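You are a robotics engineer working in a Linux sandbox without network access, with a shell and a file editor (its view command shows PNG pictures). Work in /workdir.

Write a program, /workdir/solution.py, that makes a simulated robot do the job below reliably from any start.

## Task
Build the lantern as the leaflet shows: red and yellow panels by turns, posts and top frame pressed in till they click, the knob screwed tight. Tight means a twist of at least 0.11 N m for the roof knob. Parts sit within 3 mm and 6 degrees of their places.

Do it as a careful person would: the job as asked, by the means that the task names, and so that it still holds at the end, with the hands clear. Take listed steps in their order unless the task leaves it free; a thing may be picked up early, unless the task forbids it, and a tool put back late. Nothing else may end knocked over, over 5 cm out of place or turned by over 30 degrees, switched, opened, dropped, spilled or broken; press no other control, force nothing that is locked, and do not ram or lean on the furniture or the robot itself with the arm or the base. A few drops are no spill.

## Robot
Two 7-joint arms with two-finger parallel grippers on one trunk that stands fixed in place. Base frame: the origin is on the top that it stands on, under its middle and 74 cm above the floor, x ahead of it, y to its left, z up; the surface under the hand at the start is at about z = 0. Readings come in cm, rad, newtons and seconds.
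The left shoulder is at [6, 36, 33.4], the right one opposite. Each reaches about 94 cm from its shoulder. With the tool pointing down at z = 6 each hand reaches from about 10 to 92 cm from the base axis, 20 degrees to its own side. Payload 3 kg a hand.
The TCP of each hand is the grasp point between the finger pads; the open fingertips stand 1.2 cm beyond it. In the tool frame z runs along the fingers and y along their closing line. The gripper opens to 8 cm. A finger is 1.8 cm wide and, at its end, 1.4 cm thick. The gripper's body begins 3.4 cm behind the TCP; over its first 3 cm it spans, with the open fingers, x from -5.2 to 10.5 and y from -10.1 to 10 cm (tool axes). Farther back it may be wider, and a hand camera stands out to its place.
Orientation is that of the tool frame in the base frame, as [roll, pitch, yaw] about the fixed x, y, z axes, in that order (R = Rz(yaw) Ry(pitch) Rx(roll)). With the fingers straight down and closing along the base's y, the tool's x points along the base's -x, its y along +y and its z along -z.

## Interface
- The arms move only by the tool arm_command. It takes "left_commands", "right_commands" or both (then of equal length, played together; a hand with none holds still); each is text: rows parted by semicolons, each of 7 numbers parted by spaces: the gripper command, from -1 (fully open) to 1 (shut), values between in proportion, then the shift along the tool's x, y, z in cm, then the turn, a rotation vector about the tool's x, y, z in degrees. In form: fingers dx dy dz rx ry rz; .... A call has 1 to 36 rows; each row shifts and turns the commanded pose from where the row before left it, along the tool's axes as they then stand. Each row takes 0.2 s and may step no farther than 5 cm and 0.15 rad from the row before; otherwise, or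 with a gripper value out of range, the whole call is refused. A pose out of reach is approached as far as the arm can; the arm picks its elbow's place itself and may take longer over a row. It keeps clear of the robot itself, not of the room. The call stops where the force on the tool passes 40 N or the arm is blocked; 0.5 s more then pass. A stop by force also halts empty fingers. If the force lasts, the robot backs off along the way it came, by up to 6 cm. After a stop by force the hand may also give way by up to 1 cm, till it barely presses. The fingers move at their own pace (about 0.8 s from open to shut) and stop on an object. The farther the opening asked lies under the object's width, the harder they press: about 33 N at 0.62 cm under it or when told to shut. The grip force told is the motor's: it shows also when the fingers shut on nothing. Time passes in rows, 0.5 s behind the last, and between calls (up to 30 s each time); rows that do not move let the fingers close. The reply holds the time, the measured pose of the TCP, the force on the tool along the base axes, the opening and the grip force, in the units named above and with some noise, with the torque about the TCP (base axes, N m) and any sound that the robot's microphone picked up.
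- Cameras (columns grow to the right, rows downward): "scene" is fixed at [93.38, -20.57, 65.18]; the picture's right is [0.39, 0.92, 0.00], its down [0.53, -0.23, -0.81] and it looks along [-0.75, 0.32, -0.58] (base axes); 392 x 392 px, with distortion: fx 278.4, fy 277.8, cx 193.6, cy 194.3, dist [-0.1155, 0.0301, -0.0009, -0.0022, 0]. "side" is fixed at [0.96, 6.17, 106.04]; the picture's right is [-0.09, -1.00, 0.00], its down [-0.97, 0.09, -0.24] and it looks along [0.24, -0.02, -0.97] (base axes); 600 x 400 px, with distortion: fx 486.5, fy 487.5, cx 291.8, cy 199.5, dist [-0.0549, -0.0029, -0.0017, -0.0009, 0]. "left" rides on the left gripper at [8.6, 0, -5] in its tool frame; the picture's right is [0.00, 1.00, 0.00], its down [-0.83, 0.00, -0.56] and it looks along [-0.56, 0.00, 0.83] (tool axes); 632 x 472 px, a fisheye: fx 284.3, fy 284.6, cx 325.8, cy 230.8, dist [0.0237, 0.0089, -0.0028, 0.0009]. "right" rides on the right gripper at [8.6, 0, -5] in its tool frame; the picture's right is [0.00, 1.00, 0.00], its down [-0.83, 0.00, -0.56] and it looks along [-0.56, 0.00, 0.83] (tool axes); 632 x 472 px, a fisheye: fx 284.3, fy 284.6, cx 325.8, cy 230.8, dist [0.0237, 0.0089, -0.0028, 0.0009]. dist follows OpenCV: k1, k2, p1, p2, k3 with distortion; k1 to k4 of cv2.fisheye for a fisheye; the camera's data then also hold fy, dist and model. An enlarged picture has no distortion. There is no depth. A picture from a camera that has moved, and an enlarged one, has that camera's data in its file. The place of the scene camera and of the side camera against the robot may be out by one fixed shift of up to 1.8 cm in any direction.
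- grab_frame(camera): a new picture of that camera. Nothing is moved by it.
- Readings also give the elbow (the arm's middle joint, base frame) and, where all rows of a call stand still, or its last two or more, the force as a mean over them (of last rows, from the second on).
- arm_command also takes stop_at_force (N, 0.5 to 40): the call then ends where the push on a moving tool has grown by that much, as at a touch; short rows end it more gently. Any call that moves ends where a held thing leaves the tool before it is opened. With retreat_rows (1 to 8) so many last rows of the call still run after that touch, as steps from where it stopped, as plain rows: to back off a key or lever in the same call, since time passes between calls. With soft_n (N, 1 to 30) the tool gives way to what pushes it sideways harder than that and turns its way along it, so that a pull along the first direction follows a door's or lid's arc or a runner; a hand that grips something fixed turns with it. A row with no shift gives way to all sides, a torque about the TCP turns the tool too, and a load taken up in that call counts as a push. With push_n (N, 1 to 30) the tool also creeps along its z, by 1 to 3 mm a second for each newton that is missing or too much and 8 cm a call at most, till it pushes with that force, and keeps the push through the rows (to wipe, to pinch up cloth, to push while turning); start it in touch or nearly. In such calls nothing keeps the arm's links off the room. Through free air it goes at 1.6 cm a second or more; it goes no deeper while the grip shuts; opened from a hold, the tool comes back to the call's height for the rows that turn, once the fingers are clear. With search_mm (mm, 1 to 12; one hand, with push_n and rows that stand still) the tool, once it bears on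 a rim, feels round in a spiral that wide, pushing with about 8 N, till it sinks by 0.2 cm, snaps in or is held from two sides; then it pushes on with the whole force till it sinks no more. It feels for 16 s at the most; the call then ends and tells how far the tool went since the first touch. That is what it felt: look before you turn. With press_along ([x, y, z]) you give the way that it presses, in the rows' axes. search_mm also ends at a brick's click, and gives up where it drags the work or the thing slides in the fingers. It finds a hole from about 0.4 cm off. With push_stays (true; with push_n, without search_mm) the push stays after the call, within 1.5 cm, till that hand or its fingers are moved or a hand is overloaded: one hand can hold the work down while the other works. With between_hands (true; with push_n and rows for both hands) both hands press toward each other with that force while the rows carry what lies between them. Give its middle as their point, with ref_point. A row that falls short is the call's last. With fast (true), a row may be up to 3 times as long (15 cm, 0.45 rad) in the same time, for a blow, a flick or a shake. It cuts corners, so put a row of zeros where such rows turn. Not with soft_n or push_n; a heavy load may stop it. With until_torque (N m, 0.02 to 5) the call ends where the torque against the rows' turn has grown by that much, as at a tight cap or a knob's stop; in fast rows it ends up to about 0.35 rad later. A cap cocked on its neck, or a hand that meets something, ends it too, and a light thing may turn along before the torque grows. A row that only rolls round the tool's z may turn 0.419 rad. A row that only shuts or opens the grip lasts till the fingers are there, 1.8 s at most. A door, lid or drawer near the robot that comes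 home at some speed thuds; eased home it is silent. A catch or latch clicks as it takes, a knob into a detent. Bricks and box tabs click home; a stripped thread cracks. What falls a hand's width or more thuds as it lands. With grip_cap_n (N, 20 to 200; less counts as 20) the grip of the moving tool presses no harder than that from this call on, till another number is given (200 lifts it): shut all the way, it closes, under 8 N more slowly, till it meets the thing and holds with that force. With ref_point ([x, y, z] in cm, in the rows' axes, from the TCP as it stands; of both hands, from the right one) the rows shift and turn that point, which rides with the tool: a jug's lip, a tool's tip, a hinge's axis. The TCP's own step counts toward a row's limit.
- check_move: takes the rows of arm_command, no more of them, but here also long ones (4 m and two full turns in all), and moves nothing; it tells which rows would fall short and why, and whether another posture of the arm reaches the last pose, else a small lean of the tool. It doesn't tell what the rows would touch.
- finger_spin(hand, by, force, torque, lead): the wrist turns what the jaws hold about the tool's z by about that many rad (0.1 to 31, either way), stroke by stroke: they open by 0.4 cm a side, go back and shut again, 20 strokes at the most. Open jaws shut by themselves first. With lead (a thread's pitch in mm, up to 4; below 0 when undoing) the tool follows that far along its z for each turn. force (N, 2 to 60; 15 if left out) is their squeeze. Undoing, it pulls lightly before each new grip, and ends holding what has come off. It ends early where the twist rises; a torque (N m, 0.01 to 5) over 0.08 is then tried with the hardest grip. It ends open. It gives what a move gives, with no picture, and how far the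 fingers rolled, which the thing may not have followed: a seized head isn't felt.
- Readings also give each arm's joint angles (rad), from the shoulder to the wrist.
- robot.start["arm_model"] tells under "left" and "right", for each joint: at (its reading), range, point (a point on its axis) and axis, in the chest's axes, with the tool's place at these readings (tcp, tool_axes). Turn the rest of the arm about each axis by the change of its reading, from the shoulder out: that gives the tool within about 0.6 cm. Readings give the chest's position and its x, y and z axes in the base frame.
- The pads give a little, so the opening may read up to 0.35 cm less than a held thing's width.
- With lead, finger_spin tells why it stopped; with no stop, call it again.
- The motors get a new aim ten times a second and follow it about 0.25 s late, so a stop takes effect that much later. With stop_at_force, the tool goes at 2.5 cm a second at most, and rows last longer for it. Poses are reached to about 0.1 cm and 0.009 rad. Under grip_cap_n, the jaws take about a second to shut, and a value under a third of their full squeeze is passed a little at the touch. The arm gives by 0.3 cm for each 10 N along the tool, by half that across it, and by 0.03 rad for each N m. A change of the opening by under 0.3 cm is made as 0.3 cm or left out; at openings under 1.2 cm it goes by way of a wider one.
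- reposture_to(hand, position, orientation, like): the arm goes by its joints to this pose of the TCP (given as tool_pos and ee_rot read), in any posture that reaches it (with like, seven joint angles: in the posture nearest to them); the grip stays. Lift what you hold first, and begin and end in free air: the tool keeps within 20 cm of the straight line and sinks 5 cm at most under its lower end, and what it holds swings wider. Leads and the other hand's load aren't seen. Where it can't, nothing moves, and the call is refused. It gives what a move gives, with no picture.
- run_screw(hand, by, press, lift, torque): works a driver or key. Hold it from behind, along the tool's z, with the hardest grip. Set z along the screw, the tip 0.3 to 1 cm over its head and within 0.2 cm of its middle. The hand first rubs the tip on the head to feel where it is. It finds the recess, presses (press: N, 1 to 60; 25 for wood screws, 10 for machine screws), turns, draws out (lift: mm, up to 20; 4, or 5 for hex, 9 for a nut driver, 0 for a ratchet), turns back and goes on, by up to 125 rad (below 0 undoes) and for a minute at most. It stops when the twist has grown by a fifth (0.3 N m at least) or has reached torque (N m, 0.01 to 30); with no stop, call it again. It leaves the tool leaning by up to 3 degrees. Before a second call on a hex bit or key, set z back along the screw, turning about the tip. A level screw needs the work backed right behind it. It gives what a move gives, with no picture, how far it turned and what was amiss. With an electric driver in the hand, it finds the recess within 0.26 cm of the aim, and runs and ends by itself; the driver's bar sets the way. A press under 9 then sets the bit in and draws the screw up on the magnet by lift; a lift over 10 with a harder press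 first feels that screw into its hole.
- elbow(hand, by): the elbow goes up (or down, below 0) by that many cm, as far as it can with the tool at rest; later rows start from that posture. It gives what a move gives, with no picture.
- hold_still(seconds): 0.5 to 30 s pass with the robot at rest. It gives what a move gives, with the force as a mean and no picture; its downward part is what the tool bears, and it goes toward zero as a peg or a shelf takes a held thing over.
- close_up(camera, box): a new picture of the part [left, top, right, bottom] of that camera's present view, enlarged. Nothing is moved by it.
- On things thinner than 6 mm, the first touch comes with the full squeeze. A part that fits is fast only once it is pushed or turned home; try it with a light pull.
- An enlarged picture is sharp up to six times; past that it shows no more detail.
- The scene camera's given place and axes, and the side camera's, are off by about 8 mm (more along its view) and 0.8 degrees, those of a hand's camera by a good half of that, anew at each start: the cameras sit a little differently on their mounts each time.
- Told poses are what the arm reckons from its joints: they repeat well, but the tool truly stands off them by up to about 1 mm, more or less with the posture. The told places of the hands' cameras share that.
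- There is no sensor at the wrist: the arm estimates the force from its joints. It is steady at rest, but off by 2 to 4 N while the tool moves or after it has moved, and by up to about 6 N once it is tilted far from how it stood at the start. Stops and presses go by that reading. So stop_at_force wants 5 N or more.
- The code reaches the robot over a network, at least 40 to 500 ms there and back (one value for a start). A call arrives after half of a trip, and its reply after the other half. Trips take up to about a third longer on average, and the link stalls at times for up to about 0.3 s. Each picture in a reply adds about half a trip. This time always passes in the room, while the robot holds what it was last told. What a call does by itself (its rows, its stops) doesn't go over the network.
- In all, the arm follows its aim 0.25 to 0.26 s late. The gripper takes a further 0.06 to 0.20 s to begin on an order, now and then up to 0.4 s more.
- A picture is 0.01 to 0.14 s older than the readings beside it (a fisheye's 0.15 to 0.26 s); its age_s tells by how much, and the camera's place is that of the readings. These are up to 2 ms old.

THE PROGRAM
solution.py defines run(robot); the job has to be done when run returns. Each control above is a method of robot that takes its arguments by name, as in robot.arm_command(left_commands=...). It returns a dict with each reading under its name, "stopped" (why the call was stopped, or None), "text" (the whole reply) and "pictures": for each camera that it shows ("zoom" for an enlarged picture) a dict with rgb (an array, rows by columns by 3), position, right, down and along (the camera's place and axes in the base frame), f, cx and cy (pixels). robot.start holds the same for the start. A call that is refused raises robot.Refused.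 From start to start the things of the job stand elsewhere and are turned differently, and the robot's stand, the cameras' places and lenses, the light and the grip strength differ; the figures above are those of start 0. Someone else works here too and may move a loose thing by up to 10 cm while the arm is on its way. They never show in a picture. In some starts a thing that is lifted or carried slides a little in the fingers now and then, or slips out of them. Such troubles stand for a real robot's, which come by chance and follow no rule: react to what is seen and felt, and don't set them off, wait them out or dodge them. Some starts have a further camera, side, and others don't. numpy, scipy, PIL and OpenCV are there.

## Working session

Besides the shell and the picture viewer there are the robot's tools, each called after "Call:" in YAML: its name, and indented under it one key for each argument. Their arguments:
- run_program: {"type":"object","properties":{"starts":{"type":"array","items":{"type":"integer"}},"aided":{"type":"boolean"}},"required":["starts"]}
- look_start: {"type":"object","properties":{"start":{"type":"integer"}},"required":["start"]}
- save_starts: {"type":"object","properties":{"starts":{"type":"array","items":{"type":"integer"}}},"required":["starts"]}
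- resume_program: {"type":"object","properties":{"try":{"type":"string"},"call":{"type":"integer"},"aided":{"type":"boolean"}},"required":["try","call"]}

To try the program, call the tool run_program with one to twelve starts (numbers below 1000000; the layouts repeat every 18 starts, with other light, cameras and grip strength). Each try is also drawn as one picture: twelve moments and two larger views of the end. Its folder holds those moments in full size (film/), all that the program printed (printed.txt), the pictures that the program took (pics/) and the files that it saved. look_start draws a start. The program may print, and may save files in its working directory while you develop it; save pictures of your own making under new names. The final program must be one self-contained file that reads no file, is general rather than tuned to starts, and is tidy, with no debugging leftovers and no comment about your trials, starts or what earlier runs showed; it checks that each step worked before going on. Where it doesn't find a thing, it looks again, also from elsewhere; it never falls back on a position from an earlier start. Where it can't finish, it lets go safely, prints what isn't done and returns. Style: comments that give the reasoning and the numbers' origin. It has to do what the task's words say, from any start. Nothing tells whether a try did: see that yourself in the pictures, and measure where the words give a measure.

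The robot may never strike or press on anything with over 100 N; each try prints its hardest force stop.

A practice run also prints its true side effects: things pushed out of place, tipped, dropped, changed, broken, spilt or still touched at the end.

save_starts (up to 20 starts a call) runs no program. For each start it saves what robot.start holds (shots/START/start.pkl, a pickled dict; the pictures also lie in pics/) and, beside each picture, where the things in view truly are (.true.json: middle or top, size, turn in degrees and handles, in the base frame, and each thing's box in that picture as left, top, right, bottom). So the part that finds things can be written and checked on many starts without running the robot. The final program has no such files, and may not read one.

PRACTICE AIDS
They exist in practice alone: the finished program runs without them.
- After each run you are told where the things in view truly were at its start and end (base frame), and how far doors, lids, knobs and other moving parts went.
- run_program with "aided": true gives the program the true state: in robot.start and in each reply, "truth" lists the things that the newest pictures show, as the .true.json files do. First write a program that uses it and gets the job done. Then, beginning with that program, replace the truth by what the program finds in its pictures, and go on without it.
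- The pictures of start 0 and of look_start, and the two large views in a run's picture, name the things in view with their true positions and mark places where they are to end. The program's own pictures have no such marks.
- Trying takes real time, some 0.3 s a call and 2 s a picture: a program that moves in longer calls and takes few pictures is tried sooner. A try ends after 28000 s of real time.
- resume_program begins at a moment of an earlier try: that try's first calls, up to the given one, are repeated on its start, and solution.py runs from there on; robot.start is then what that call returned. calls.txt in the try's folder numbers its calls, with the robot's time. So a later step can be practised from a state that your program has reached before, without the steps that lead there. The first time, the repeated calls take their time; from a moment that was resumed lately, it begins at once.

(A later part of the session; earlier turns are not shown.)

```bash
cd /workdir; cat src/0_dev.txt; cat src/1_geometry.py src/2_vision.py
```

```text
import pickle as _pickle, time as _time
_LOG = open("log.txt", "w"); _T0 = _time.time(); _N = [0]; _FITS = []
np.set_printoptions(precision=3, suppress=True, linewidth=200)
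def note(*a):
    print("%4.0f" % (_time.time() - _T0), *[round(float(v), 3) if isinstance(v, (float, np.floating)) else v for v in a], file=_LOG, flush=True)
def describe(p):
    t = angle_between(p[:3, 2], UP)
    if t > 80 and p[2, 2] < 0.1 and abs(np.linalg.det(p[:3, :3])) > 0:
        return "(%.2f %.2f %.2f t%.1f h%.0f y%.0f)" % (*p[:3, 3], 180 - t, heading(-p[:3, 2]), heading(np.cross(p[:3, 1], UP)))
    return "(%.2f %.2f %.2f T%.1f y%.1f)" % (*p[:3, 3], t, heading(p[:3, 0]))
def overlay(kind, prior, pose, fit, views, sigma, spheres, tag=""):
    _N[0] += 1
    note("  fit#%d" % _N[0], kind.name, tag, describe(pose), "step", fit.step[:3].round(2), np.degrees(fit.step[3:6]).round(1), "share %.2f n%d" % (fit.share, fit.count), "dbt", fit.doubt[:3].round(2))
    ims = []
    for v in views:
        im = v.picture["rgb"].copy()
        e = kind.outline(apply(inverse(pose), v.eye[None])[0]); P = apply(pose, e.points)
        for p, h in zip(v.project(P), hidden(v.eye, P, np.vstack([spheres, v.blockers]))):
            if abs(p).max() < 3000: cv2.circle(im, tuple(int(a) for a in p * 16), 14, (255, 0, 255) if h else (0, 255, 0), -1, cv2.LINE_AA, 4)
        ims.append(im)
    cv2.imwrite("fit%03d.jpg" % _N[0], np.hstack(ims)[..., ::-1], [cv2.IMWRITE_JPEG_QUALITY, 85])
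    _FITS.append(dict(n=_N[0], kind=kind.name, tag=tag, prior=prior, pose=pose, sigma=sigma, spheres=spheres.astype(np.float32),
                      parts=[(k.name, s) for k, s in getattr(kind, "parts", [])],
                      views=[dict(number=v.number, pose=v.pose, told=v.told, blockers=v.blockers.astype(np.float32), truth=v.truth, tool=v.tool, meta={k: x for k, x in v.picture.items() if k != "rgb"}) for v in views]))
    _pickle.dump(_FITS[-1], open("fit%03d.pkl" % _N[0], "wb"))
    t = views[-1].truth
    if t and kind.name != "lantern":
        m = apply(pose, np.array([[0, 0, {"post": 6.05, "candle": 3.5, "candle holder": 1.4, "base": 1.2, "roof": 2.3, "knob": 1.9, "top frame": 3.4}.get(kind.name, 5.5)]]))[0]
        b = min(t, key=lambda o: length(np.array(o["centre"]) - m))
        note("      truth", b["name"], "err", (m - b["centre"]).round(2), "tilt", b["tilt"], "yaw", b["yaw"])
"""Builds the hexagonal lantern in the leaflet's order.

    holder, candle, six posts, three red panels, three yellow panels, top frame, roof, knob

Every part goes through the same cycle: find it, measure it from close by, choose an arm and a grip
that suit both the pick and the place, measure it again in the fingers, lower it by feel and check
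that it sits. A part that no single grip can bring home is first set down where a better grip is
possible. All seeing is done with the two hand cameras, which are calibrated on the lantern's base.

Lengths are in cm, angles in degrees unless said otherwise, and poses are 4 x 4 matrices.
"""
import heapq
import itertools
from collections import namedtuple

import cv2
import numpy as np
from scipy.optimize import least_squares
from scipy.spatial.distance import cdist
from scipy.spatial.transform import Rotation

RANDOM = np.random.default_rng(0)
UP = np.array([0.0, 0.0, 1.0])
inverse = np.linalg.inv


# ------------------------------------------------------------------------------------------------
# Poses
# ------------------------------------------------------------------------------------------------

def shift(x=0.0, y=0.0, z=0.0):
    pose = np.eye(4)
    pose[:3, 3] = x, y, z
    return pose


def turn(axis, degrees):
    """A turn about the axis "x", "y" or "z"."""
    i, j = {"x": (1, 2), "y": (2, 0), "z": (0, 1)}[axis]
    cos, sin = np.cos(np.radians(degrees)), np.sin(np.radians(degrees))
    pose = np.eye(4)
    pose[i, i], pose[i, j], pose[j, i], pose[j, j] = cos, -sin, sin, cos
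    return pose


def apply(pose, points):
    """Points carried by one pose, or by each of a stack of poses."""
    return points @ np.swapaxes(pose[..., :3, :3], -1, -2) + pose[..., None, :3, 3]


def nudged(pose, step):
    """The pose shifted by step[:3] and turned about its own origin by step[3:] (rad), both in the
    outer frame's axes. A stack of steps gives a stack of poses."""
    step = np.asarray(step, float)
    out = np.broadcast_to(pose, step.shape[:-1] + (4, 4)).copy()
    out[..., :3, :3] = Rotation.from_rotvec(step[..., 3:]).as_matrix() @ pose[:3, :3]
    out[..., :3, 3] += step[..., :3]
    return out


def step_between(start, end):
    """The step with which `nudged` turns one pose into the other."""
    rotation = Rotation.from_matrix(end[:3, :3] @ start[:3, :3].T)
    return np.r_[end[:3, 3] - start[:3, 3], rotation.as_rotvec()]


def subdivided(poses, distance, degrees):
    """The poses with so many put in between that no step is longer than the limits."""
    out = [poses[0]]
    for start, end in zip(poses, poses[1:]):
        step = step_between(start, end)
        count = 1 + int(max(length(step[:3]) / distance, np.degrees(length(step[3:])) / degrees))
        out += list(nudged(start, np.outer(np.arange(1, count + 1) / count, step)))
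    return np.array(out)


def spread(across, up, tilt, yaw):
    """Standard deviations of a step: horizontal and vertical in cm, tilt and yaw in degrees."""
    return np.r_[across, across, up, np.radians([tilt, tilt, yaw])]


def length(vectors):
    return np.linalg.norm(vectors, axis=-1)


def unit(vectors):
    return vectors / (length(vectors)[..., None] + 1e-12)


def angle_between(a, b):
    return np.degrees(np.arccos(np.clip(unit(a) @ unit(b), -1, 1)))


def heading(vector):
    return np.degrees(np.arctan2(vector[1], vector[0]))


def wrapped(degrees, period=360):
    return (degrees + period / 2) % period - period / 2


def circle(radius, height, count, phase=0.0):
    angles = np.radians(phase + np.arange(count) * 360 / count)
    return np.c_[radius * np.cos(angles), radius * np.sin(angles), np.full(count, float(height))]


def lattice(xs, ys, zs):
    return np.array(list(itertools.product(xs, ys, zs)), float)


def balls(points, radius):
    """Spheres as rows of x, y, z, radius. Obstacles and things that block a view are made of them."""
    return np.c_[points, np.full(len(points), radius)]


def moved_balls(pose, spheres):
    return np.c_[apply(pose, spheres[:, :3]), spheres[:, 3]]


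NO_BALLS = np.zeros((0, 4))


# ------------------------------------------------------------------------------------------------
# Pictures, and fitting a part's edges to them
# ------------------------------------------------------------------------------------------------

class View:
    """One picture of a hand camera, whole (fisheye) or enlarged (pinhole)."""

    def __init__(self, picture, mount):
        self.picture = picture
        # The blur takes out the grain; the offset keeps colour ratios sane in black places.
        self.rgb = cv2.GaussianBlur(picture["rgb"].astype(np.float32), (0, 0), 1.0) + 4
        axes = np.array([picture["right"], picture["down"], picture["along"]]).T
        self.told = shift(*picture["position"])
        self.told[:3, :3] = Rotation.from_matrix(axes).as_matrix()
        self.blockers = NO_BALLS        # parts of the robot that stand in the picture
        self.remount(mount)

    def remount(self, mount):
        """`mount` is the step from the told to the true camera pose, in the camera's own axes."""
        self.pose = self.told @ nudged(np.eye(4), mount)
        self.eye = self.pose[:3, 3]

    def pixels(self, local):
        """Where points given in the camera's frame show in the picture."""
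        p = self.picture
        if p.get("model") == "fisheye":
            off_axis = np.hypot(local[..., 0], local[..., 1]) + 1e-9
            theta = np.arctan2(off_axis, local[..., 2])
            scale = theta * np.polyval([*p["dist"][::-1], 1], theta ** 2) / off_axis
        else:
            scale = 1 / np.maximum(local[..., 2], 1e-3)
        return np.stack([p["cx"] + p["f"] * local[..., 0] * scale,
                         p["cy"] + p.get("fy", p["f"]) * local[..., 1] * scale], -1)

    def project(self, points):
        return self.pixels((points - self.eye) @ self.pose[:3, :3])

    def inside(self, pixels, border=4):
        size = np.array(self.rgb.shape[1::-1])
        return np.all((pixels > border) & (pixels < size - border), axis=-1)

    def usable(self, pixels):
        """Leaves out a whole picture's black corners and the palm, which fills it from row 410 on."""
        if self.picture.get("model") != "fisheye":
            return self.inside(pixels)
        centre = self.picture["cx"], self.picture["cy"]
        return self.inside(pixels) & (length(pixels - centre) < 300) & (pixels[..., 1] < 410)


def sample(image, pixels):
    """Interpolated values at a 2-D array of pixels. OpenCV takes at most 32767 rows at a time."""
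    return np.concatenate([cv2.remap(image, part, None, cv2.INTER_LINEAR, borderMode=cv2.BORDER_REPLICATE)
                           for part in np.array_split(pixels.astype(np.float32), 1 + len(pixels) // 30000)])


def hidden(eye, points, spheres):
    """Which points lie behind one of the spheres, as seen from the eye."""
    rays, centres = points - eye, spheres[:, :3] - eye
    along = unit(rays) @ centres.T
    missed_by = (centres ** 2).sum(1) - along ** 2
    in_front = (along > 0) & (along < length(rays)[:, None] - spheres[:, 3])
    return (in_front & (missed_by < spheres[:, 3] ** 2)).any(1)


# Points on a model's edges, the edge's direction there, the way across it, and the weights of
# red, green and blue whose sum rises that way.
Edges = namedtuple("Edges", "points along across contrast")

# Weights for the contrasts that occur. Each uses the colour that the inner side lacks the most.
OFF_GOLD = (-0.5, -0.5, 1.0)
OFF_RED = (-1.0, 1.0, 0.0)          # also off the red-brown wood
OFF_WARM = (-1.0, 0.0, 1.0)
OFF_DARK = (0.4, 0.4, 0.2)
ONTO_RED = (1.0, -1.0, 0.0)


def edges(points, along, across, contrast):
    return Edges(points, *(np.broadcast_to(np.asarray(v, float), points.shape)
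                           for v in (along, across, contrast)))


def joined(parts):
    return Edges(*(np.vstack(column) for column in zip(*parts)))


def chosen(parts, keep):
    return Edges(*(column[keep] for column in parts))


def moved_edges(pose, parts):
    axes = pose[:3, :3].T
    return Edges(apply(pose, parts.points), parts.along @ axes, parts.across @ axes, parts.contrast)


def ring(radius, height, contrast, count=16):
    out = circle(1, 0, count)
    return edges(circle(radius, height, count), np.cross(UP, out), out, contrast)


def line(start, end, across, contrast, count=8):
    start, end = np.array(start, float), np.array(end, float)
    return edges(np.linspace(start, end, count), unit(end - start), across, contrast)


def sixfold(*parts):
    return joined([moved_edges(turn("z", 60 * k), part) for k in range(6) for part in parts])


def silhouette(profile, eye, contrast, hexagon=False):
    """The outline of a turned solid, or of a hexagonal one with corners on its x axis, as seen from
    the eye. The profile lists (radius, height) from the bottom up."""
    radii, heights = np.array(profile, float).T
    if hexagon:
        parts = [sixfold(line([0.95 * r, 0.0866 * r, h], [0.55 * r, 0.7794 * r, h], UP, contrast))
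                 for r, h in profile]
    else:
        parts = [ring(r, h, contrast, int(np.clip(24 * r, 12, 60))) for r, h in profile if r > 0.1]
        for (r0, h0), (r1, h1) in zip(profile, profile[1:]):
            # A cone's two outline generators are where a plane through the eye touches it.
            cosine = (r0 + (r1 - r0) * (eye[2] - h0) / (h1 - h0)) / (length(eye[:2]) + 1e-9)
            for side in (-1, 1) if abs(cosine) < 1 and h1 - h0 > 0.2 else ():
                around = heading(eye) + side * np.degrees(np.arccos(cosine))
                low, high = circle(r0, h0, 1, around)[0], circle(r1, h1, 1, around)[0]
                parts.append(line(0.9 * low + 0.1 * high, 0.1 * low + 0.9 * high, UP, contrast,
                                  int(np.clip(3 * (h1 - h0), 3, 24))))
    points, along, _, weights = joined(parts)
    sight = unit(points - eye)
    across = unit(np.cross(along, sight))
    depths = np.sinh(np.linspace(-6, 6, 161)) * 0.05      # dense near the edge, out to 10 cm

    def strikes(side):
        ray = (points + side * across)[:, None] + sight[:, None] * depths[:, None]
        radius = length(ray[..., :2])
        if hexagon:
            radius = (ray @ circle(1 / 0.866, 0, 6, 30).T).max(-1)
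        return (radius < np.interp(ray[..., 2], heights, radii, left=-1, right=-1)).any(1)

    # A candidate is on the outline if a ray just to one side strikes the solid and the other misses.
    ahead, behind = strikes(0.03), strikes(-0.03)
    return chosen(Edges(points, along, across * np.where(ahead, -1, 1)[:, None], weights), ahead != behind)


# step: the fitted parameters; doubt: their standard deviations; share: the part of the visible
# model edges that the pictures confirm; count: how many edge points do so.
Fit = namedtuple("Fit", "step doubt share count")

EDGE_MIN = 0.06         # the least relative colour change that counts as an edge; grain gives 0.02
EDGE_NOISE = 3.0        # px; well above the scatter, as model errors are shared by many points


def edge_responses(view, pixels, normals, contrast, reach, signed):
    """How strongly each edge shows at offsets of -reach ... reach px along its normal."""
    offsets = np.arange(-reach - 1.5, reach + 1.51, 0.5)
    track = pixels[:, None] + offsets[:, None] * normals[:, None]
    beside = (normals[:, ::-1] * [-1, 1])[:, None]
    colours = sum(sample(view.rgb, track + k * beside) for k in (-2, 0, 2))
    # Dividing by the local mean makes the response independent of the light, while a step in it
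    # stays symmetric, so that its middle is the edge.
    mean = cv2.blur(colours, (25, 1), borderType=cv2.BORDER_REPLICATE)[:, 3:-3]
    change = ((colours[:, 6:] - colours[:, :-6]) / mean * contrast[:, None]).sum(2)
    return change if signed else np.abs(change)


def best_basin(votes, slopes):
    """The parameters, in sigmas, that put the most edge points on their votes. A population narrows
    in from coarse to fine; half of its steps slide a single edge far while the others stay put."""
    count, rows, centre = slopes.shape[1], np.arange(len(votes)), votes.shape[1] // 2
    slides = unit(slopes @ inverse(np.eye(count) + slopes.T @ slopes))
    elite = np.zeros((1, count))
    for scatter in 1.3 * 0.6 ** np.arange(12):
        slack = 2 * int(max(1.0, 0.3 * scatter * np.median(length(slopes)))) + 1
        widened = cv2.blur(cv2.dilate(votes, np.ones((1, slack))), (slack, 1))
        steps = np.vstack([scatter * RANDOM.normal(size=(600, count)),
                           1.3 * RANDOM.normal(size=(600, 1)) * RANDOM.choice(slides, 600)])
        tries = np.vstack([elite, RANDOM.choice(elite, len(steps)) + steps])
        columns = np.clip(np.rint(2 * tries @ slopes.T).astype(int) + centre, 0, 2 * centre)
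        elite = tries[np.argsort(0.004 * (tries ** 2).sum(1) - widened[rows, columns].mean(1))[:20]]
    return elite[0]


def fit_edges(kind, views, placing, sigma, spheres=NO_BALLS):
    """Fits the parameters of `placing(step, view)`, the kind's pose in the view's camera frame.

    `sigma` tells how far each parameter may be off. A random search over that range finds the
    basin, so that no edge is taken for its neighbour; Gauss-Newton rounds then finish."""
    count = len(sigma)

    def measure(scaled, reach):
        """Per edge point: its responses, and how far (px) one sigma of each parameter moves it."""
        responses, slopes = [], []
        for view in views:
            local = placing(scaled * sigma, view)
            model = kind.outline(inverse(local)[:3, 3])
            seen = view.inside(view.pixels(apply(local, model.points)))
            seen &= ~hidden(view.eye, apply(view.pose @ local, model.points), np.vstack([spheres, view.blockers]))
            if not seen.any():
                continue
            points, along, across, contrast = chosen(model, seen)
            pixels, ahead, outside = (view.pixels(apply(local, points + 0.01 * d))
                                      for d in (0, along, across))
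            normals = unit((ahead - pixels)[:, ::-1] * [1, -1])
            normals *= np.sign(((outside - pixels) * normals).sum(1))[:, None]
            probes = np.array([placing((scaled + 0.01 * e) * sigma, view) for e in np.eye(count)])
            slopes.append(((view.pixels(apply(probes, points)) - pixels) * normals).sum(2).T / 0.01)
            responses.append(edge_responses(view, pixels, normals, contrast, reach, kind.signed))
        return (np.vstack(responses), np.vstack(slopes)) if slopes else (None, None)

    scaled, reach = np.zeros(count), 90
    failure = Fit(scaled, sigma, 0.0, 0)
    responses, slopes = measure(scaled, reach)
    if responses is None:
        return failure
    scaled = best_basin(np.clip(responses / (4 * EDGE_MIN) - 0.2, 0, 1).astype(np.float32), slopes)
    for reach in (8, 5, 4, 3):
        responses, slopes = measure(scaled, reach)
        if responses is None:
            return failure
        offsets = np.arange(-reach, reach + 0.1, 0.5)
        peak = 1 + np.argmax((responses * np.exp(-0.5 * (offsets / reach) ** 2))[:, 1:-1], 1)
        before, top, after = (responses[np.arange(len(peak)), peak + k] for k in (-1, 0, 1))
        found = offsets[peak] + 0.5 * np.clip((before - after) / (2 * (before - 2 * top + after) - 1e-9), -1, 1)
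        change = np.zeros(count)
        for _ in range(6):
            error = found - slopes @ change
            weight = (top > EDGE_MIN) / (1 + (error / (0.25 * reach)) ** 2) / EDGE_NOISE ** 2
            normal = slopes.T @ (weight[:, None] * slopes) + np.eye(count)
            change = np.linalg.solve(normal, slopes.T @ (weight * found) - scaled)
        scaled = scaled + change
    good = (top > EDGE_MIN) & (np.abs(error) < 1.5)
    return Fit(scaled * sigma, np.sqrt(np.diag(inverse(normal))) * sigma, good.mean(), int(good.sum()))


def fit_pose(kind, pose, views, sigma, spheres=NO_BALLS):
    """The kind's pose near the given one that fits the views best, and the fit itself. The axes of
    `sigma` are level and turned with the part. An arm's true place is off by up to 0.1 cm with its
    posture, so each further view may shift by that much."""
    level = turn("z", heading(pose[:3, 0]))

    def stepped(step):
        return level @ nudged(level.T @ pose, step[:6])

    def placing(step, view):
        shifts = np.r_[0, 0, 0, step[6:]].reshape(-1, 3)
        return inverse(view.pose) @ shift(*shifts[views.index(view)]) @ stepped(step)

    fit = fit_edges(kind, views, placing, np.r_[sigma, np.full(3 * len(views) - 3, 0.1)], spheres)
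    return stepped(fit.step), fit
```

```bash
cd /workdir; cat src/3_kinds.py src/4_finding.py
```

```text
# ------------------------------------------------------------------------------------------------
# The things on the table. All sizes were measured in enlarged pictures. Each thing's frame has its
# origin in the middle of its foot, z up, and x through a corner or along the width.
# ------------------------------------------------------------------------------------------------

def slab(width, thickness, height, eye, contrast):
    """The outline of an upright box as seen from the eye."""
    half = np.array([width, thickness, height]) / 2
    middle, axes, parts = half * UP, np.eye(3), []
    for i, j, k in ((0, 1, 2), (1, 2, 0), (2, 0, 1)):
        for a, b in itertools.product((-1, 1), repeat=2):
            if (a * (eye - middle)[j] > half[j]) != (b * (eye - middle)[k] > half[k]):
                edge = middle + (a * axes[j] + b * axes[k]) * half
                outward = unit(np.cross(axes[i], edge - eye))
                outward *= np.sign(outward @ (edge - middle))
                end = axes[i] * max(0.3 * half[i], half[i] - 0.2)
                parts.append(line(edge - end, edge + end, outward, contrast, 8 + int(2 * half[i])))
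    return joined(parts)


def band(radius, low, high, eye, contrast):
    """The two borders of a painted band round a cylinder, on the side that faces the eye."""
    facing = circle(1, 0, 24) @ unit(eye * [1, 1, 0]) > 0.4
    return joined([chosen(ring(radius, height, contrast, 24)._replace(across=np.tile(way * UP, (24, 1))), facing)
                   for height, way in ((low, -1), (high, 1))])


def discs(radii, height, size):
    """Rings of spheres that fill a flat round body."""
    return np.vstack([balls(circle(r, height, max(1, int(4.5 * r / size))), size) for r in radii])


def column(radius, low, high):
    return balls(lattice([0], [0], np.linspace(low, high, 2 + int((high - low) / radius))), radius)


def rectangle(half_x, half_y, height, count):
    run = np.linspace(-1, 1, count)
    return np.vstack([lattice(run * half_x, [-half_y, half_y], [height]),
                      lattice([-half_x, half_x], run * half_y, [height])])


def lying(axis_height, slope=0.0):
    """The rest pose of a round part on its side, its foot's middle at the given height."""
    return shift(0, 0, axis_height) @ turn("y", 90 + slope)


STANDING = np.eye(4)
ALL_ROUND = tuple(range(0, 360, 15))

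# A place to take a part: a frame on it with y along the closing line, the part's width there, the
# turns of that frame about the part's axis that are as good, and how much the grip is disliked.
Grip = namedtuple("Grip", "frame width spins cost")

# How a part goes home: how far it sinks from the first touch, the height above its seat from which
# it is aimed, the push (N), and whether it clicks.
Fitting = namedtuple("Fitting", "depth hover force clicks")


def grips(heights, width, spins=ALL_ROUND, cost=0.0):
    """The first height is the best; the others keep the hand farther from what is below."""
    return [Grip(shift(0, 0, height), width, spins, cost + 0.5 * k) for k, height in enumerate(heights)]


class Kind:
    """marks: (colour, +1 or -1, points) where a colour should or should not show.
    colours: all that it shows, so that no other thing is found in it.
    rests: the poses in which it can lie on a flat top. period: its symmetry about z (0: round)."""
    colours = ("red", "brown", "gold", "amber", "straw")
    rests = (STANDING,)
    period = 0
    signed = True       # whether its edges have a known bright side

    def outline(self, eye):
        raise NotImplementedError


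class Tray(Kind):
    name, period = "tray", 180
    half, floor = (14.0, 14.25), 0.6
    marks = [("blue", 1, np.vstack([rectangle(13.5, 13.75, 0.9, 7), rectangle(11.5, 11.75, 0.6, 4)])),
             ("blue", -1, rectangle(14.7, 14.95, 0.9, 7))]
    spheres = balls(rectangle(13.8, 14.05, 1.15, 41), 0.4)


class Leaflet(Kind):
    """The board leans back at 57 degrees. Its frame lies under its top edge, x toward its back."""
    name, period = "leaflet", 360
    board = shift(-17.2) @ turn("y", -57)
    marks = [("pale", 1, apply(board, np.vstack([lattice([0.8, 30.7], np.linspace(-20, 20, 7), [0]),
                                                 lattice(np.linspace(3, 28, 5), [-20.3, 20.3], [0])]))),
             ("pale", -1, apply(board, np.vstack([lattice([-1.2], np.linspace(-20, 20, 9), [0]),
                                                  lattice([1, 4, 7], [-23, 23], [0])])))]
    spheres = balls(np.vstack([apply(board, lattice(np.linspace(1, 30.5, 15), np.linspace(-20, 20, 19), [-0.8])),
                               lattice(np.arange(-15, 2, 2.2), np.linspace(-20, 20, 19), [-1.0])]), 1.5)


class Base(Kind):
    name, period, colours = "base", 60, ("brown", "amber")
    top = 2.4
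    marks = [("brown", 1, np.vstack([circle(3.8, 2.4, 6), circle(7.2, 2.2, 6), circle(6.2, 2.2, 6, 30)])),
             ("brown", -1, np.vstack([circle(9.6, 0.6, 6), circle(8.4, 0.6, 6, 30)])),
             ("blue", -1, circle(3.2, 2.4, 6, 30))]
    spheres = discs([3.5, 5.4, 7.0], 1.2, 1.15)
    # The dark insides of the holes and slots begin below the 0.15 cm chamfers.
    openings = sixfold(moved_edges(shift(6), ring(0.41, 2.25, OFF_DARK, 12)),
                       *(moved_edges(turn("z", 30), line([5.196 + 0.18 * side, -1.9, 2.25],
                                                         [5.196 + 0.18 * side, 1.9, 2.25],
                                                         [side, 0, 0], OFF_DARK, 7)) for side in (-1, 1)))

    def outline(self, eye):
        return joined([self.openings, silhouette([(8.5, 0), (8.5, 1.1), (7.85, 1.11), (7.85, 2.3)], eye, OFF_WARM,
                                                 hexagon=True)])


class Holder(Kind):
    name, rests = "candle holder", (STANDING, lying(2.25), shift(0, 0, 2.8) @ turn("y", 180))
    marks = [("gold", 1, np.vstack([circle(1.9, 2.5, 8), circle(1.9, 0.3, 8)])),
             ("gold", -1, np.vstack([circle(3.4, 1.4, 10)]))]
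    spheres = np.vstack([discs([1.55], z, 0.7) for z in (0.7, 1.4, 2.1)])
    grips, fitting = grips([2.7, 3.1], 4.5), Fitting(1.2, 3.0, 20, False)

    def outline(self, eye):
        return silhouette([(2.15, 0), (2.25, 0.1), (2.25, 2.8)], eye, OFF_GOLD)


class Candle(Kind):
    name, rests, signed = "candle", (STANDING, lying(1.8)), False
    # The body hardly differs from the table in colour, so the small flame has to give it away.
    marks = [("amber", 1, lattice([0], [0], [5.5, 5.9])),
             ("amber", -1, np.vstack([circle(1.4, 5.0, 8), circle(1.2, 1.0, 4)]))]
    spheres = np.vstack([discs([1.1], z, 0.7) for z in (0.7, 1.8, 3.0, 4.1)] + [column(0.45, 5.2, 6.6)])
    grips, fitting = grips([4.2, 4.7], 3.6), Fitting(2.5, 4.5, 20, False)

    def outline(self, eye):
        return silhouette([(1.7, 0), (1.8, 0.1), (1.8, 5.0)], eye, (-0.4, 0.2, 1.2))


class Post(Kind):
    name, rests = "post", (STANDING, lying(0.6))
    marks = [("red", 1, lattice([0], [0], np.linspace(2.6, 9.6, 8))),
             ("red", -1, np.vstack([circle(1.3, z, 4) for z in (3, 6, 9)])),
             ("red", -1, lattice([0], [0], [0.3, 11.9]))]
    spheres = np.vstack([column(0.6, 1.8, 10.6), column(0.4, 0.4, 1.0), column(0.3, 11.4, 11.8)])
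    grips, fitting = grips([10.0, 10.6], 1.2), Fitting(1.2, 3.0, 22, True)      # it snaps at 13 to 15 N

    def outline(self, eye):
        whole = silhouette([(0.6, 1.2), (0.6, 11.2), (0.3, 11.21), (0.3, 11.85), (0.15, 12.1)], eye, OFF_RED)
        return joined([whole._replace(contrast=np.where(whole.points[:, 2:] > 11.205, OFF_GOLD, OFF_RED)),
                       band(0.62, 1.75, 2.1, eye, ONTO_RED), band(0.62, 10.25, 10.6, eye, ONTO_RED)])


class Panel(Kind):
    period = 180
    rests = (STANDING, lying(0.15) @ turn("z", 90))
    spheres = balls(lattice(np.linspace(-1.85, 1.85, 6), [0], np.linspace(0.35, 10.65, 15)), 0.35)
    # Only a grip on its faces fits between the posts. It is aimed from above their tops.
    grips = grips([9.7, 10.3], 0.3, (0, 180)) + grips([10.3, 11.0], 4.4, (90, 270), 2.0)
    fitting = Fitting(1.2, 13.5, 12, False)

    def __init__(self, name, colour):
        self.name = name
        self.marks = [(colour, 1, lattice([-1.4, 1.4], [0], np.linspace(2.2, 9.9, 6))),
                      (colour, -1, np.vstack([lattice([-2.6, 2.6], [0], [3, 6, 9]),
                                              lattice([-1, 1], [0], [0.6, 11.5])]))]

    def outline(self, eye):
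        off_rim = (-0.3, 0.7, 0.3)      # the rim is dark brown
        if abs(eye[1]) > 1.5:
            return slab(4.4, 0.3, 11.0, eye, off_rim)
        # Held by its faces, it shows the camera only the near side of its rim.
        x = 2.2 * np.sign(eye[0])
        return joined([part for way in (-1, 1) for part in (
            line([x, 0.15 * way, 0.3], [x, 0.15 * way, 10.7], [0, way, 0], off_rim, 18),
            line([x, -0.05, 5.5 + 5.5 * way], [x, 0.05, 5.5 + 5.5 * way], way * UP, off_rim, 10))])


class Frame(Kind):
    name, period, colours = "top frame", 60, ("brown", "gold", "amber")
    marks = [("brown", 1, np.vstack([circle(6.9, 0.8, 6), circle(5.5, 0.8, 6, 30)])),
             ("brown", -1, np.vstack([circle(8.6, 0.6, 6), circle(7.6, 0.6, 6, 30)])),
             ("brown", -1, circle(3.1, 0.7, 6, 30))]
    spheres = np.vstack([balls(sixfold(*(line([r, 0, 0.6], [r * 0.58, r * 0.72, 0.6], UP, UP, 6) for r in (5.7, 6.9)),
                                       line([1.6, 0, 0.6], [4.8, 0, 0.6], UP, UP, 4)).points, 0.6),
                         column(1.1, 1.1, 2.2), column(0.3, 3.4, 6.5)])
    grips, fitting = grips([3.7], 2.2), Fitting(1.0, 3.0, 35, True)
    holes = sixfold(moved_edges(shift(6), ring(0.35, 1.2, OFF_DARK, 12)))

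    def outline(self, eye):
        return joined([self.holes, silhouette([(7.6, 0), (7.6, 1.2)], eye, OFF_WARM, hexagon=True),
                       silhouette([(0.3, 3.6), (0.3, 6.8)], eye, OFF_GOLD)])


class Roof(Kind):
    name = "roof"
    marks = [("red", 1, np.vstack([circle(7.4, 0.6, 10), circle(4.0, 1.5, 6)])),
             ("red", -1, circle(9.6, 0.3, 12)),
             ("gold", 1, circle(0.9, 4.6, 4))]
    spheres = np.vstack([discs([r], z, size) for r, z, size in
                         ((8.0, 0.3, 0.5), (7.0, 0.2, 0.6), (5.8, 0.3, 0.7), (4.4, 0.6, 0.9), (2.6, 1.0, 1.3),
                          (0.8, 2.6, 0.7), (0.8, 3.9, 0.7))])
    grips, fitting = grips([4.75], 3.0), Fitting(3.0, 7.0, 15, False)

    def outline(self, eye):
        # The rim is scalloped, but the gold hub is sharp against the red around it.
        return joined([ring(8.5, 0.2, OFF_WARM, 48), ring(1.5, 4.6, (0.7, -1.0, 0.3), 40),
                       ring(0.36, 4.6, OFF_DARK, 16)])


class Knob(Kind):
    name, rests = "knob", (STANDING, lying(1.28))
    profile = [(0.86, 0), (1.28, 0.3), (1.28, 1.6), (0.5, 2.33), (0.75, 2.75), (0.63, 3.23), (0.02, 3.8)]
    marks = [("gold", 1, np.vstack([circle(0.9, 0.5, 4), circle(0.9, 1.4, 4, 45), lattice([0], [0], [2.4, 2.8, 3.2])])),
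             ("gold", -1, np.vstack([circle(2.1, 1.0, 6), circle(1.4, 3.0, 6), lattice([0], [0], [-0.8, 4.4])]))]
    spheres = np.vstack([discs([0.68], z, 0.6) for z in (0.6, 1.3)] + [column(0.7, 2.4, 3.0)])
    # A lying knob can also be taken from foot to tip, where its sides can't be reached.
    grips = grips([1.45, 1.9], 2.55) + [Grip(shift(0, 0, 1.9) @ turn("y", -90) @ turn("z", yaw), 3.8, (0,), 3.0)
                                        for yaw in (-90, 90)]
    fitting = Fitting(0.36, 2.5, 6, False)

    def outline(self, eye):
        return silhouette(self.profile, eye, OFF_GOLD)


TRAY, LEAFLET, BASE, HOLDER, CANDLE, POST = Tray(), Leaflet(), Base(), Holder(), Candle(), Post()
RED, YELLOW = Panel("red panel", "red"), Panel("yellow panel", "straw")
FRAME, ROOF, KNOB = Frame(), Roof(), Knob()

# The parts in the leaflet's order, with their seats on the base. The knob's is where its thread starts.
HOLES = [turn("z", 60 * k) @ shift(6, 0, 1.2) for k in range(6)]
SLOTS = [turn("z", 30 + 60 * k) @ shift(5.196, 0, 1.2) @ turn("z", 90) for k in range(6)]
STEPS = [(HOLDER, [shift(0, 0, 1.2)]), (CANDLE, [shift(0, 0, 1.5)]), (POST, HOLES), (RED, SLOTS[0::2]),
         (YELLOW, SLOTS[1::2]), (FRAME, [shift(0, 0, 12.4)]), (ROOF, [shift(0, 0, 13.6)]),
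         (KNOB, [shift(0, 0, 18.84)])]


class Lantern(Kind):
    """The base together with the parts that sit on it without play."""
    name = "lantern"

    def __init__(self, parts):
        self.parts = [(BASE, STANDING)] + [(p.kind, p.seat) for p in parts if p.kind in (POST, FRAME, ROOF)]

    def outline(self, eye):
        return joined([moved_edges(seat, kind.outline(apply(inverse(seat), eye[None])[0]))
                       for kind, seat in self.parts])


class Upper(Kind):
    """A part whose foot is hidden up to some height."""

    def __init__(self, kind, height):
        self.kind, self.height, self.name, self.signed = kind, height, kind.name, kind.signed

    def outline(self, eye):
        whole = self.kind.outline(eye)
        return chosen(whole, whole.points[:, 2] > self.height)

# ------------------------------------------------------------------------------------------------
# Finding things by their colours
# ------------------------------------------------------------------------------------------------

def chroma(rgb):
    """Log ratios of red and blue to green, which light and shade leave alone."""
    return np.log(rgb[..., ::2] / rgb[..., 1:2])


def table_chroma(views):
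    """The bare table's colour, against which a camera's colour cast is taken out. It is the
    commonest colour in front of the robot, at the table's height."""
    spots, found = lattice(np.arange(5, 60, 2), np.arange(-60, 61, 2), [0]), []
    for view in views:
        pixels = view.project(spots)
        found.append(chroma(sample(view.rgb, pixels[None])[0][view.usable(pixels)]))
    found = np.vstack(found)
    peers = [(length(found - colour) < 0.04).sum() * (colour[0] > colour[1]) for colour in found[::5]]
    typical = found[::5][np.argmax(peers)]
    return np.median(found[length(found - typical) < 0.08], axis=0)


def colour_maps(view, table):
    """For each colour a picture that runs from -1 (surely not) to 1 (surely it). The limits lie
    halfway between the measured colours of the parts, relative to the table's."""
    red, blue = np.moveaxis(chroma(view.rgb) - table.astype(np.float32), -1, 0)
    cool = blue - red
    maps = {"blue": (cool - 0.42) / 0.12,
            "red": (red - 0.45) / 0.12,
            "brown": (0.13 - np.hypot(red - 0.25, blue + 0.16)) / 0.06,
            "gold": np.minimum(-blue - 0.33, 0.55 - red) / 0.1,
            "amber": (-blue - 0.14) / 0.08,
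            "straw": (0.11 - np.hypot(red - 0.06, blue + 0.18)) / 0.05,
            "pale": np.minimum((cool - 0.05) / 0.04, (0.4 - cool) / 0.1)}
    rows, columns = np.indices(red.shape)
    usable = view.usable(np.dstack([columns, rows])) & ~covered(view, view.blockers)
    return {name: np.clip(value, -1, 1) * usable for name, value in maps.items()}


def covered(view, spheres):
    """The part of the picture that the spheres cover."""
    mask = np.zeros(view.rgb.shape[:2], np.uint8)
    rays = spheres[:, :3] - view.eye
    near = (unit(rays) @ view.pose[:3, 2] > 0.1) & (length(rays) > spheres[:, 3])
    radii = view.picture["f"] * (spheres[:, 3] + 0.4) / length(rays)
    for pixel, radius in zip(view.project(spheres[near, :3]), radii[near]):
        cv2.circle(mask, (int(pixel[0]), int(pixel[1])), int(1.1 * radius) + 1, 1, -1)
    return mask > 0


class Search:
    """Scores poses of one kind against the colours in some views.

    Where a known thing covers the picture nothing speaks against a pose, since the thing may hide
    it; and nothing speaks for it either if that thing has the same colour."""

    def __init__(self, kind, views, known):
        self.kind, self.layers = kind, []
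        for view in views:
            maps = {colour: view.colours[colour].copy() for colour, _, _ in kind.marks}
            for thing in known:
                if thing.kind is TRAY:
                    continue
                mask = covered(view, thing.spheres)
                for colour, image in maps.items():
                    image[mask] = 0 if colour in thing.kind.colours else np.maximum(image[mask], 0)
            self.layers.append((view, maps))

    def scores(self, poses):
        """About 1 for a pose that all views confirm; 0 or less where there is nothing."""
        poses, groups = poses.astype(np.float32), []
        for colour, sign, points in self.kind.marks:
            marks, total, weight = apply(poses, points), 0, 0.1
            for view, maps in self.layers:
                pixels = view.project(marks)
                value = sample(maps[colour], pixels)
                nearness = np.minimum(1, 40 / length(poses[:, :3, 3] - view.eye)) ** 2
                total = total + nearness * sign * value.mean(1)
                weight = weight + nearness * (0.25 + 0.75 * (value != 0).mean(1))
            groups.append(total / weight)
        # Bare table meets every "should not", so the worst group of marks counts for half.
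        return (np.min(groups, axis=0) + np.mean(groups, axis=0)) / 2

    def refine(self, poses, sigma, rounds=7):
        """The best pose near the given ones, by a random search that narrows, and its score."""
        for k in range(rounds):
            parents = poses[RANDOM.integers(len(poses), size=500)]
            steps = RANDOM.normal(size=(500, 6)) * sigma * 0.7 ** k
            children = parents.copy()
            children[:, :3, :3] = Rotation.from_rotvec(steps[:, 3:]).as_matrix() @ parents[:, :3, :3]
            pivot = self.kind.spheres[:, :3].mean(0)
            children[:, :3, 3] += steps[:, :3] + (parents - children)[:, :3, :3] @ pivot
            poses = np.vstack([poses, children])
            scores = self.scores(poses)
            poses = poses[np.argsort(-scores)[:10]]
        return poses[0], scores.max()

    def best(self, spots, rests, yaws=None):
        """Tries the rest poses at every spot and in every direction, and refines the best."""
        size = np.ptp(self.kind.spheres[:, :2], axis=0).max()
        turned = []
        for rest in rests:
            period = self.kind.period if abs(rest[2, 2]) > 0.9 else 360
            middle = apply(rest, self.kind.spheres[:, :3]).mean(0)
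            turned += [turn("z", yaw) @ shift(*-middle[:2]) @ rest
                       for yaw in yaws or np.arange(0, max(period, 1), 15)]
        seeds, values = [], []
        for pose in turned:
            poses = np.repeat(pose[None], len(spots), 0)
            poses[:, :3, 3] += spots
            scores = self.scores(poses)
            top = np.argsort(-scores)[:20]
            seeds += list(poses[top])
            values += list(scores[top])
        seeds = np.array(seeds)[np.argsort(values)[::-1][:20]]
        return self.refine(seeds, spread(0.4 + 0.03 * size, 0, 0, 8))


class Thing:
    def __init__(self, kind, pose, known=False):
        self.kind, self.pose = kind, pose
        self.known = known          # its pose is known well enough to choose a grip
        self.seat = None            # its pose on the base, once it is part of the lantern
        self.set_down = 0           # how often it has been set down for a new grip

    @property
    def spheres(self):
        return moved_balls(self.pose, self.kind.spheres)

    @property
    def middle(self):
        return self.spheres[:, :3].mean(0)


class Table:
    """What is known to stand on the table."""
    AREA = (-8, 70), (-64, 64)      # as far as the arms can work

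    def __init__(self):
        self.things = []
        self.stands = {POST: [], RED: [], YELLOW: []}     # the trays' sockets and slots

    def of(self, kind):
        return [thing for thing in self.things if thing.kind is kind]

    def spheres(self, *without):
        return np.vstack([NO_BALLS] + [thing.spheres for thing in self.things if thing not in without])

    def floor(self, points):
        """The height of the top under each point: a tray's floor or the table."""
        heights = np.zeros(len(points))
        for tray in self.of(TRAY):
            heights[np.all(np.abs(apply(inverse(tray.pose), points)[:, :2]) < TRAY.half, 1)] = TRAY.floor
        return heights

    def spots(self, xs, ys, step):
        points = lattice(np.arange(*xs, step), np.arange(*ys, step), [0])
        return points + self.floor(points)[:, None] * UP

    def search(self, kind, views, *without):
        return Search(kind, views, [thing for thing in self.things if thing not in without])

    def find(self, kind, views, area=AREA, rests=None, yaws=None, without=()):
        """The likeliest pose of a thing of this kind, and its score."""
        step = np.clip(np.ptp(kind.marks[0][2], axis=0).max() / 7, 0.5 if kind is CANDLE else 0.9, 2.5)
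        spots = self.spots(*area, step) * [1, 1, kind is not TRAY]
        return self.search(kind, views, *without).best(spots, rests or kind.rests, yaws)

    def read_racks(self, views):
        """Each tray has a row of six places, 4.2 cm apart, along one of its long sides."""
        def rows(offset):
            return [np.array([tray.pose @ shift(4.2 * (k - 2.5), side * offset, TRAY.floor) @ turn("z", 90)
                              for k in range(6)]) for tray in self.of(TRAY) for side in (-1, 1)]

        search = self.search(POST, views)
        sockets = max(rows(10.75), key=lambda row: search.scores(row).sum())
        self.things += [Thing(POST, pose, known=True) for pose in sockets]
        searches = self.search(RED, views), self.search(YELLOW, views)
        slots = max(rows(9.75), key=lambda row: np.maximum(*(s.scores(row) for s in searches)).sum())
        # Only a panel's top shows past its neighbours, and only where it is seen from the side.
        votes, tops = np.zeros(6), apply(slots, lattice([-1.4, -0.7, 0.7, 1.4], [0], [8.5, 9.2, 9.9]))
        for view in views:
            sight = tops.mean(1) - view.eye
            facing = np.abs(unit(sight) @ slots[0][:3, 1]) * (40 / length(sight)) ** 2
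            votes += facing * sample(view.colours["red"] - view.colours["straw"], view.project(tops)).mean(1)
        self.things += [Thing(RED if vote > np.median(votes) else YELLOW, pose, known=True)
                        for pose, vote in zip(slots, votes)]
        slots = list(slots)
        self.stands = {POST: list(sockets), RED: slots, YELLOW: slots}

    def racked(self, thing):
        """Whether the thing stands in a socket or slot of a tray."""
        return thing.pose[2, 2] > 0.97 and any(length(stand[:3, 3] - thing.pose[:3, 3]) < 1.2
                                               for stand in self.stands.get(thing.kind, ()))

    def remember_stand(self, thing):
        """A part measured in its rack shows exactly where that socket or slot is."""
        stands = self.stands[thing.kind]
        mouth = apply(thing.pose, 1.5 * UP[None])[0]
        nearest = np.argmin([length(stand[:3, 3] - mouth) for stand in stands])
        stands[nearest] = shift(*mouth[:2], thing.pose[2, 3]) @ turn("z", heading(thing.pose[:3, 0]))
```

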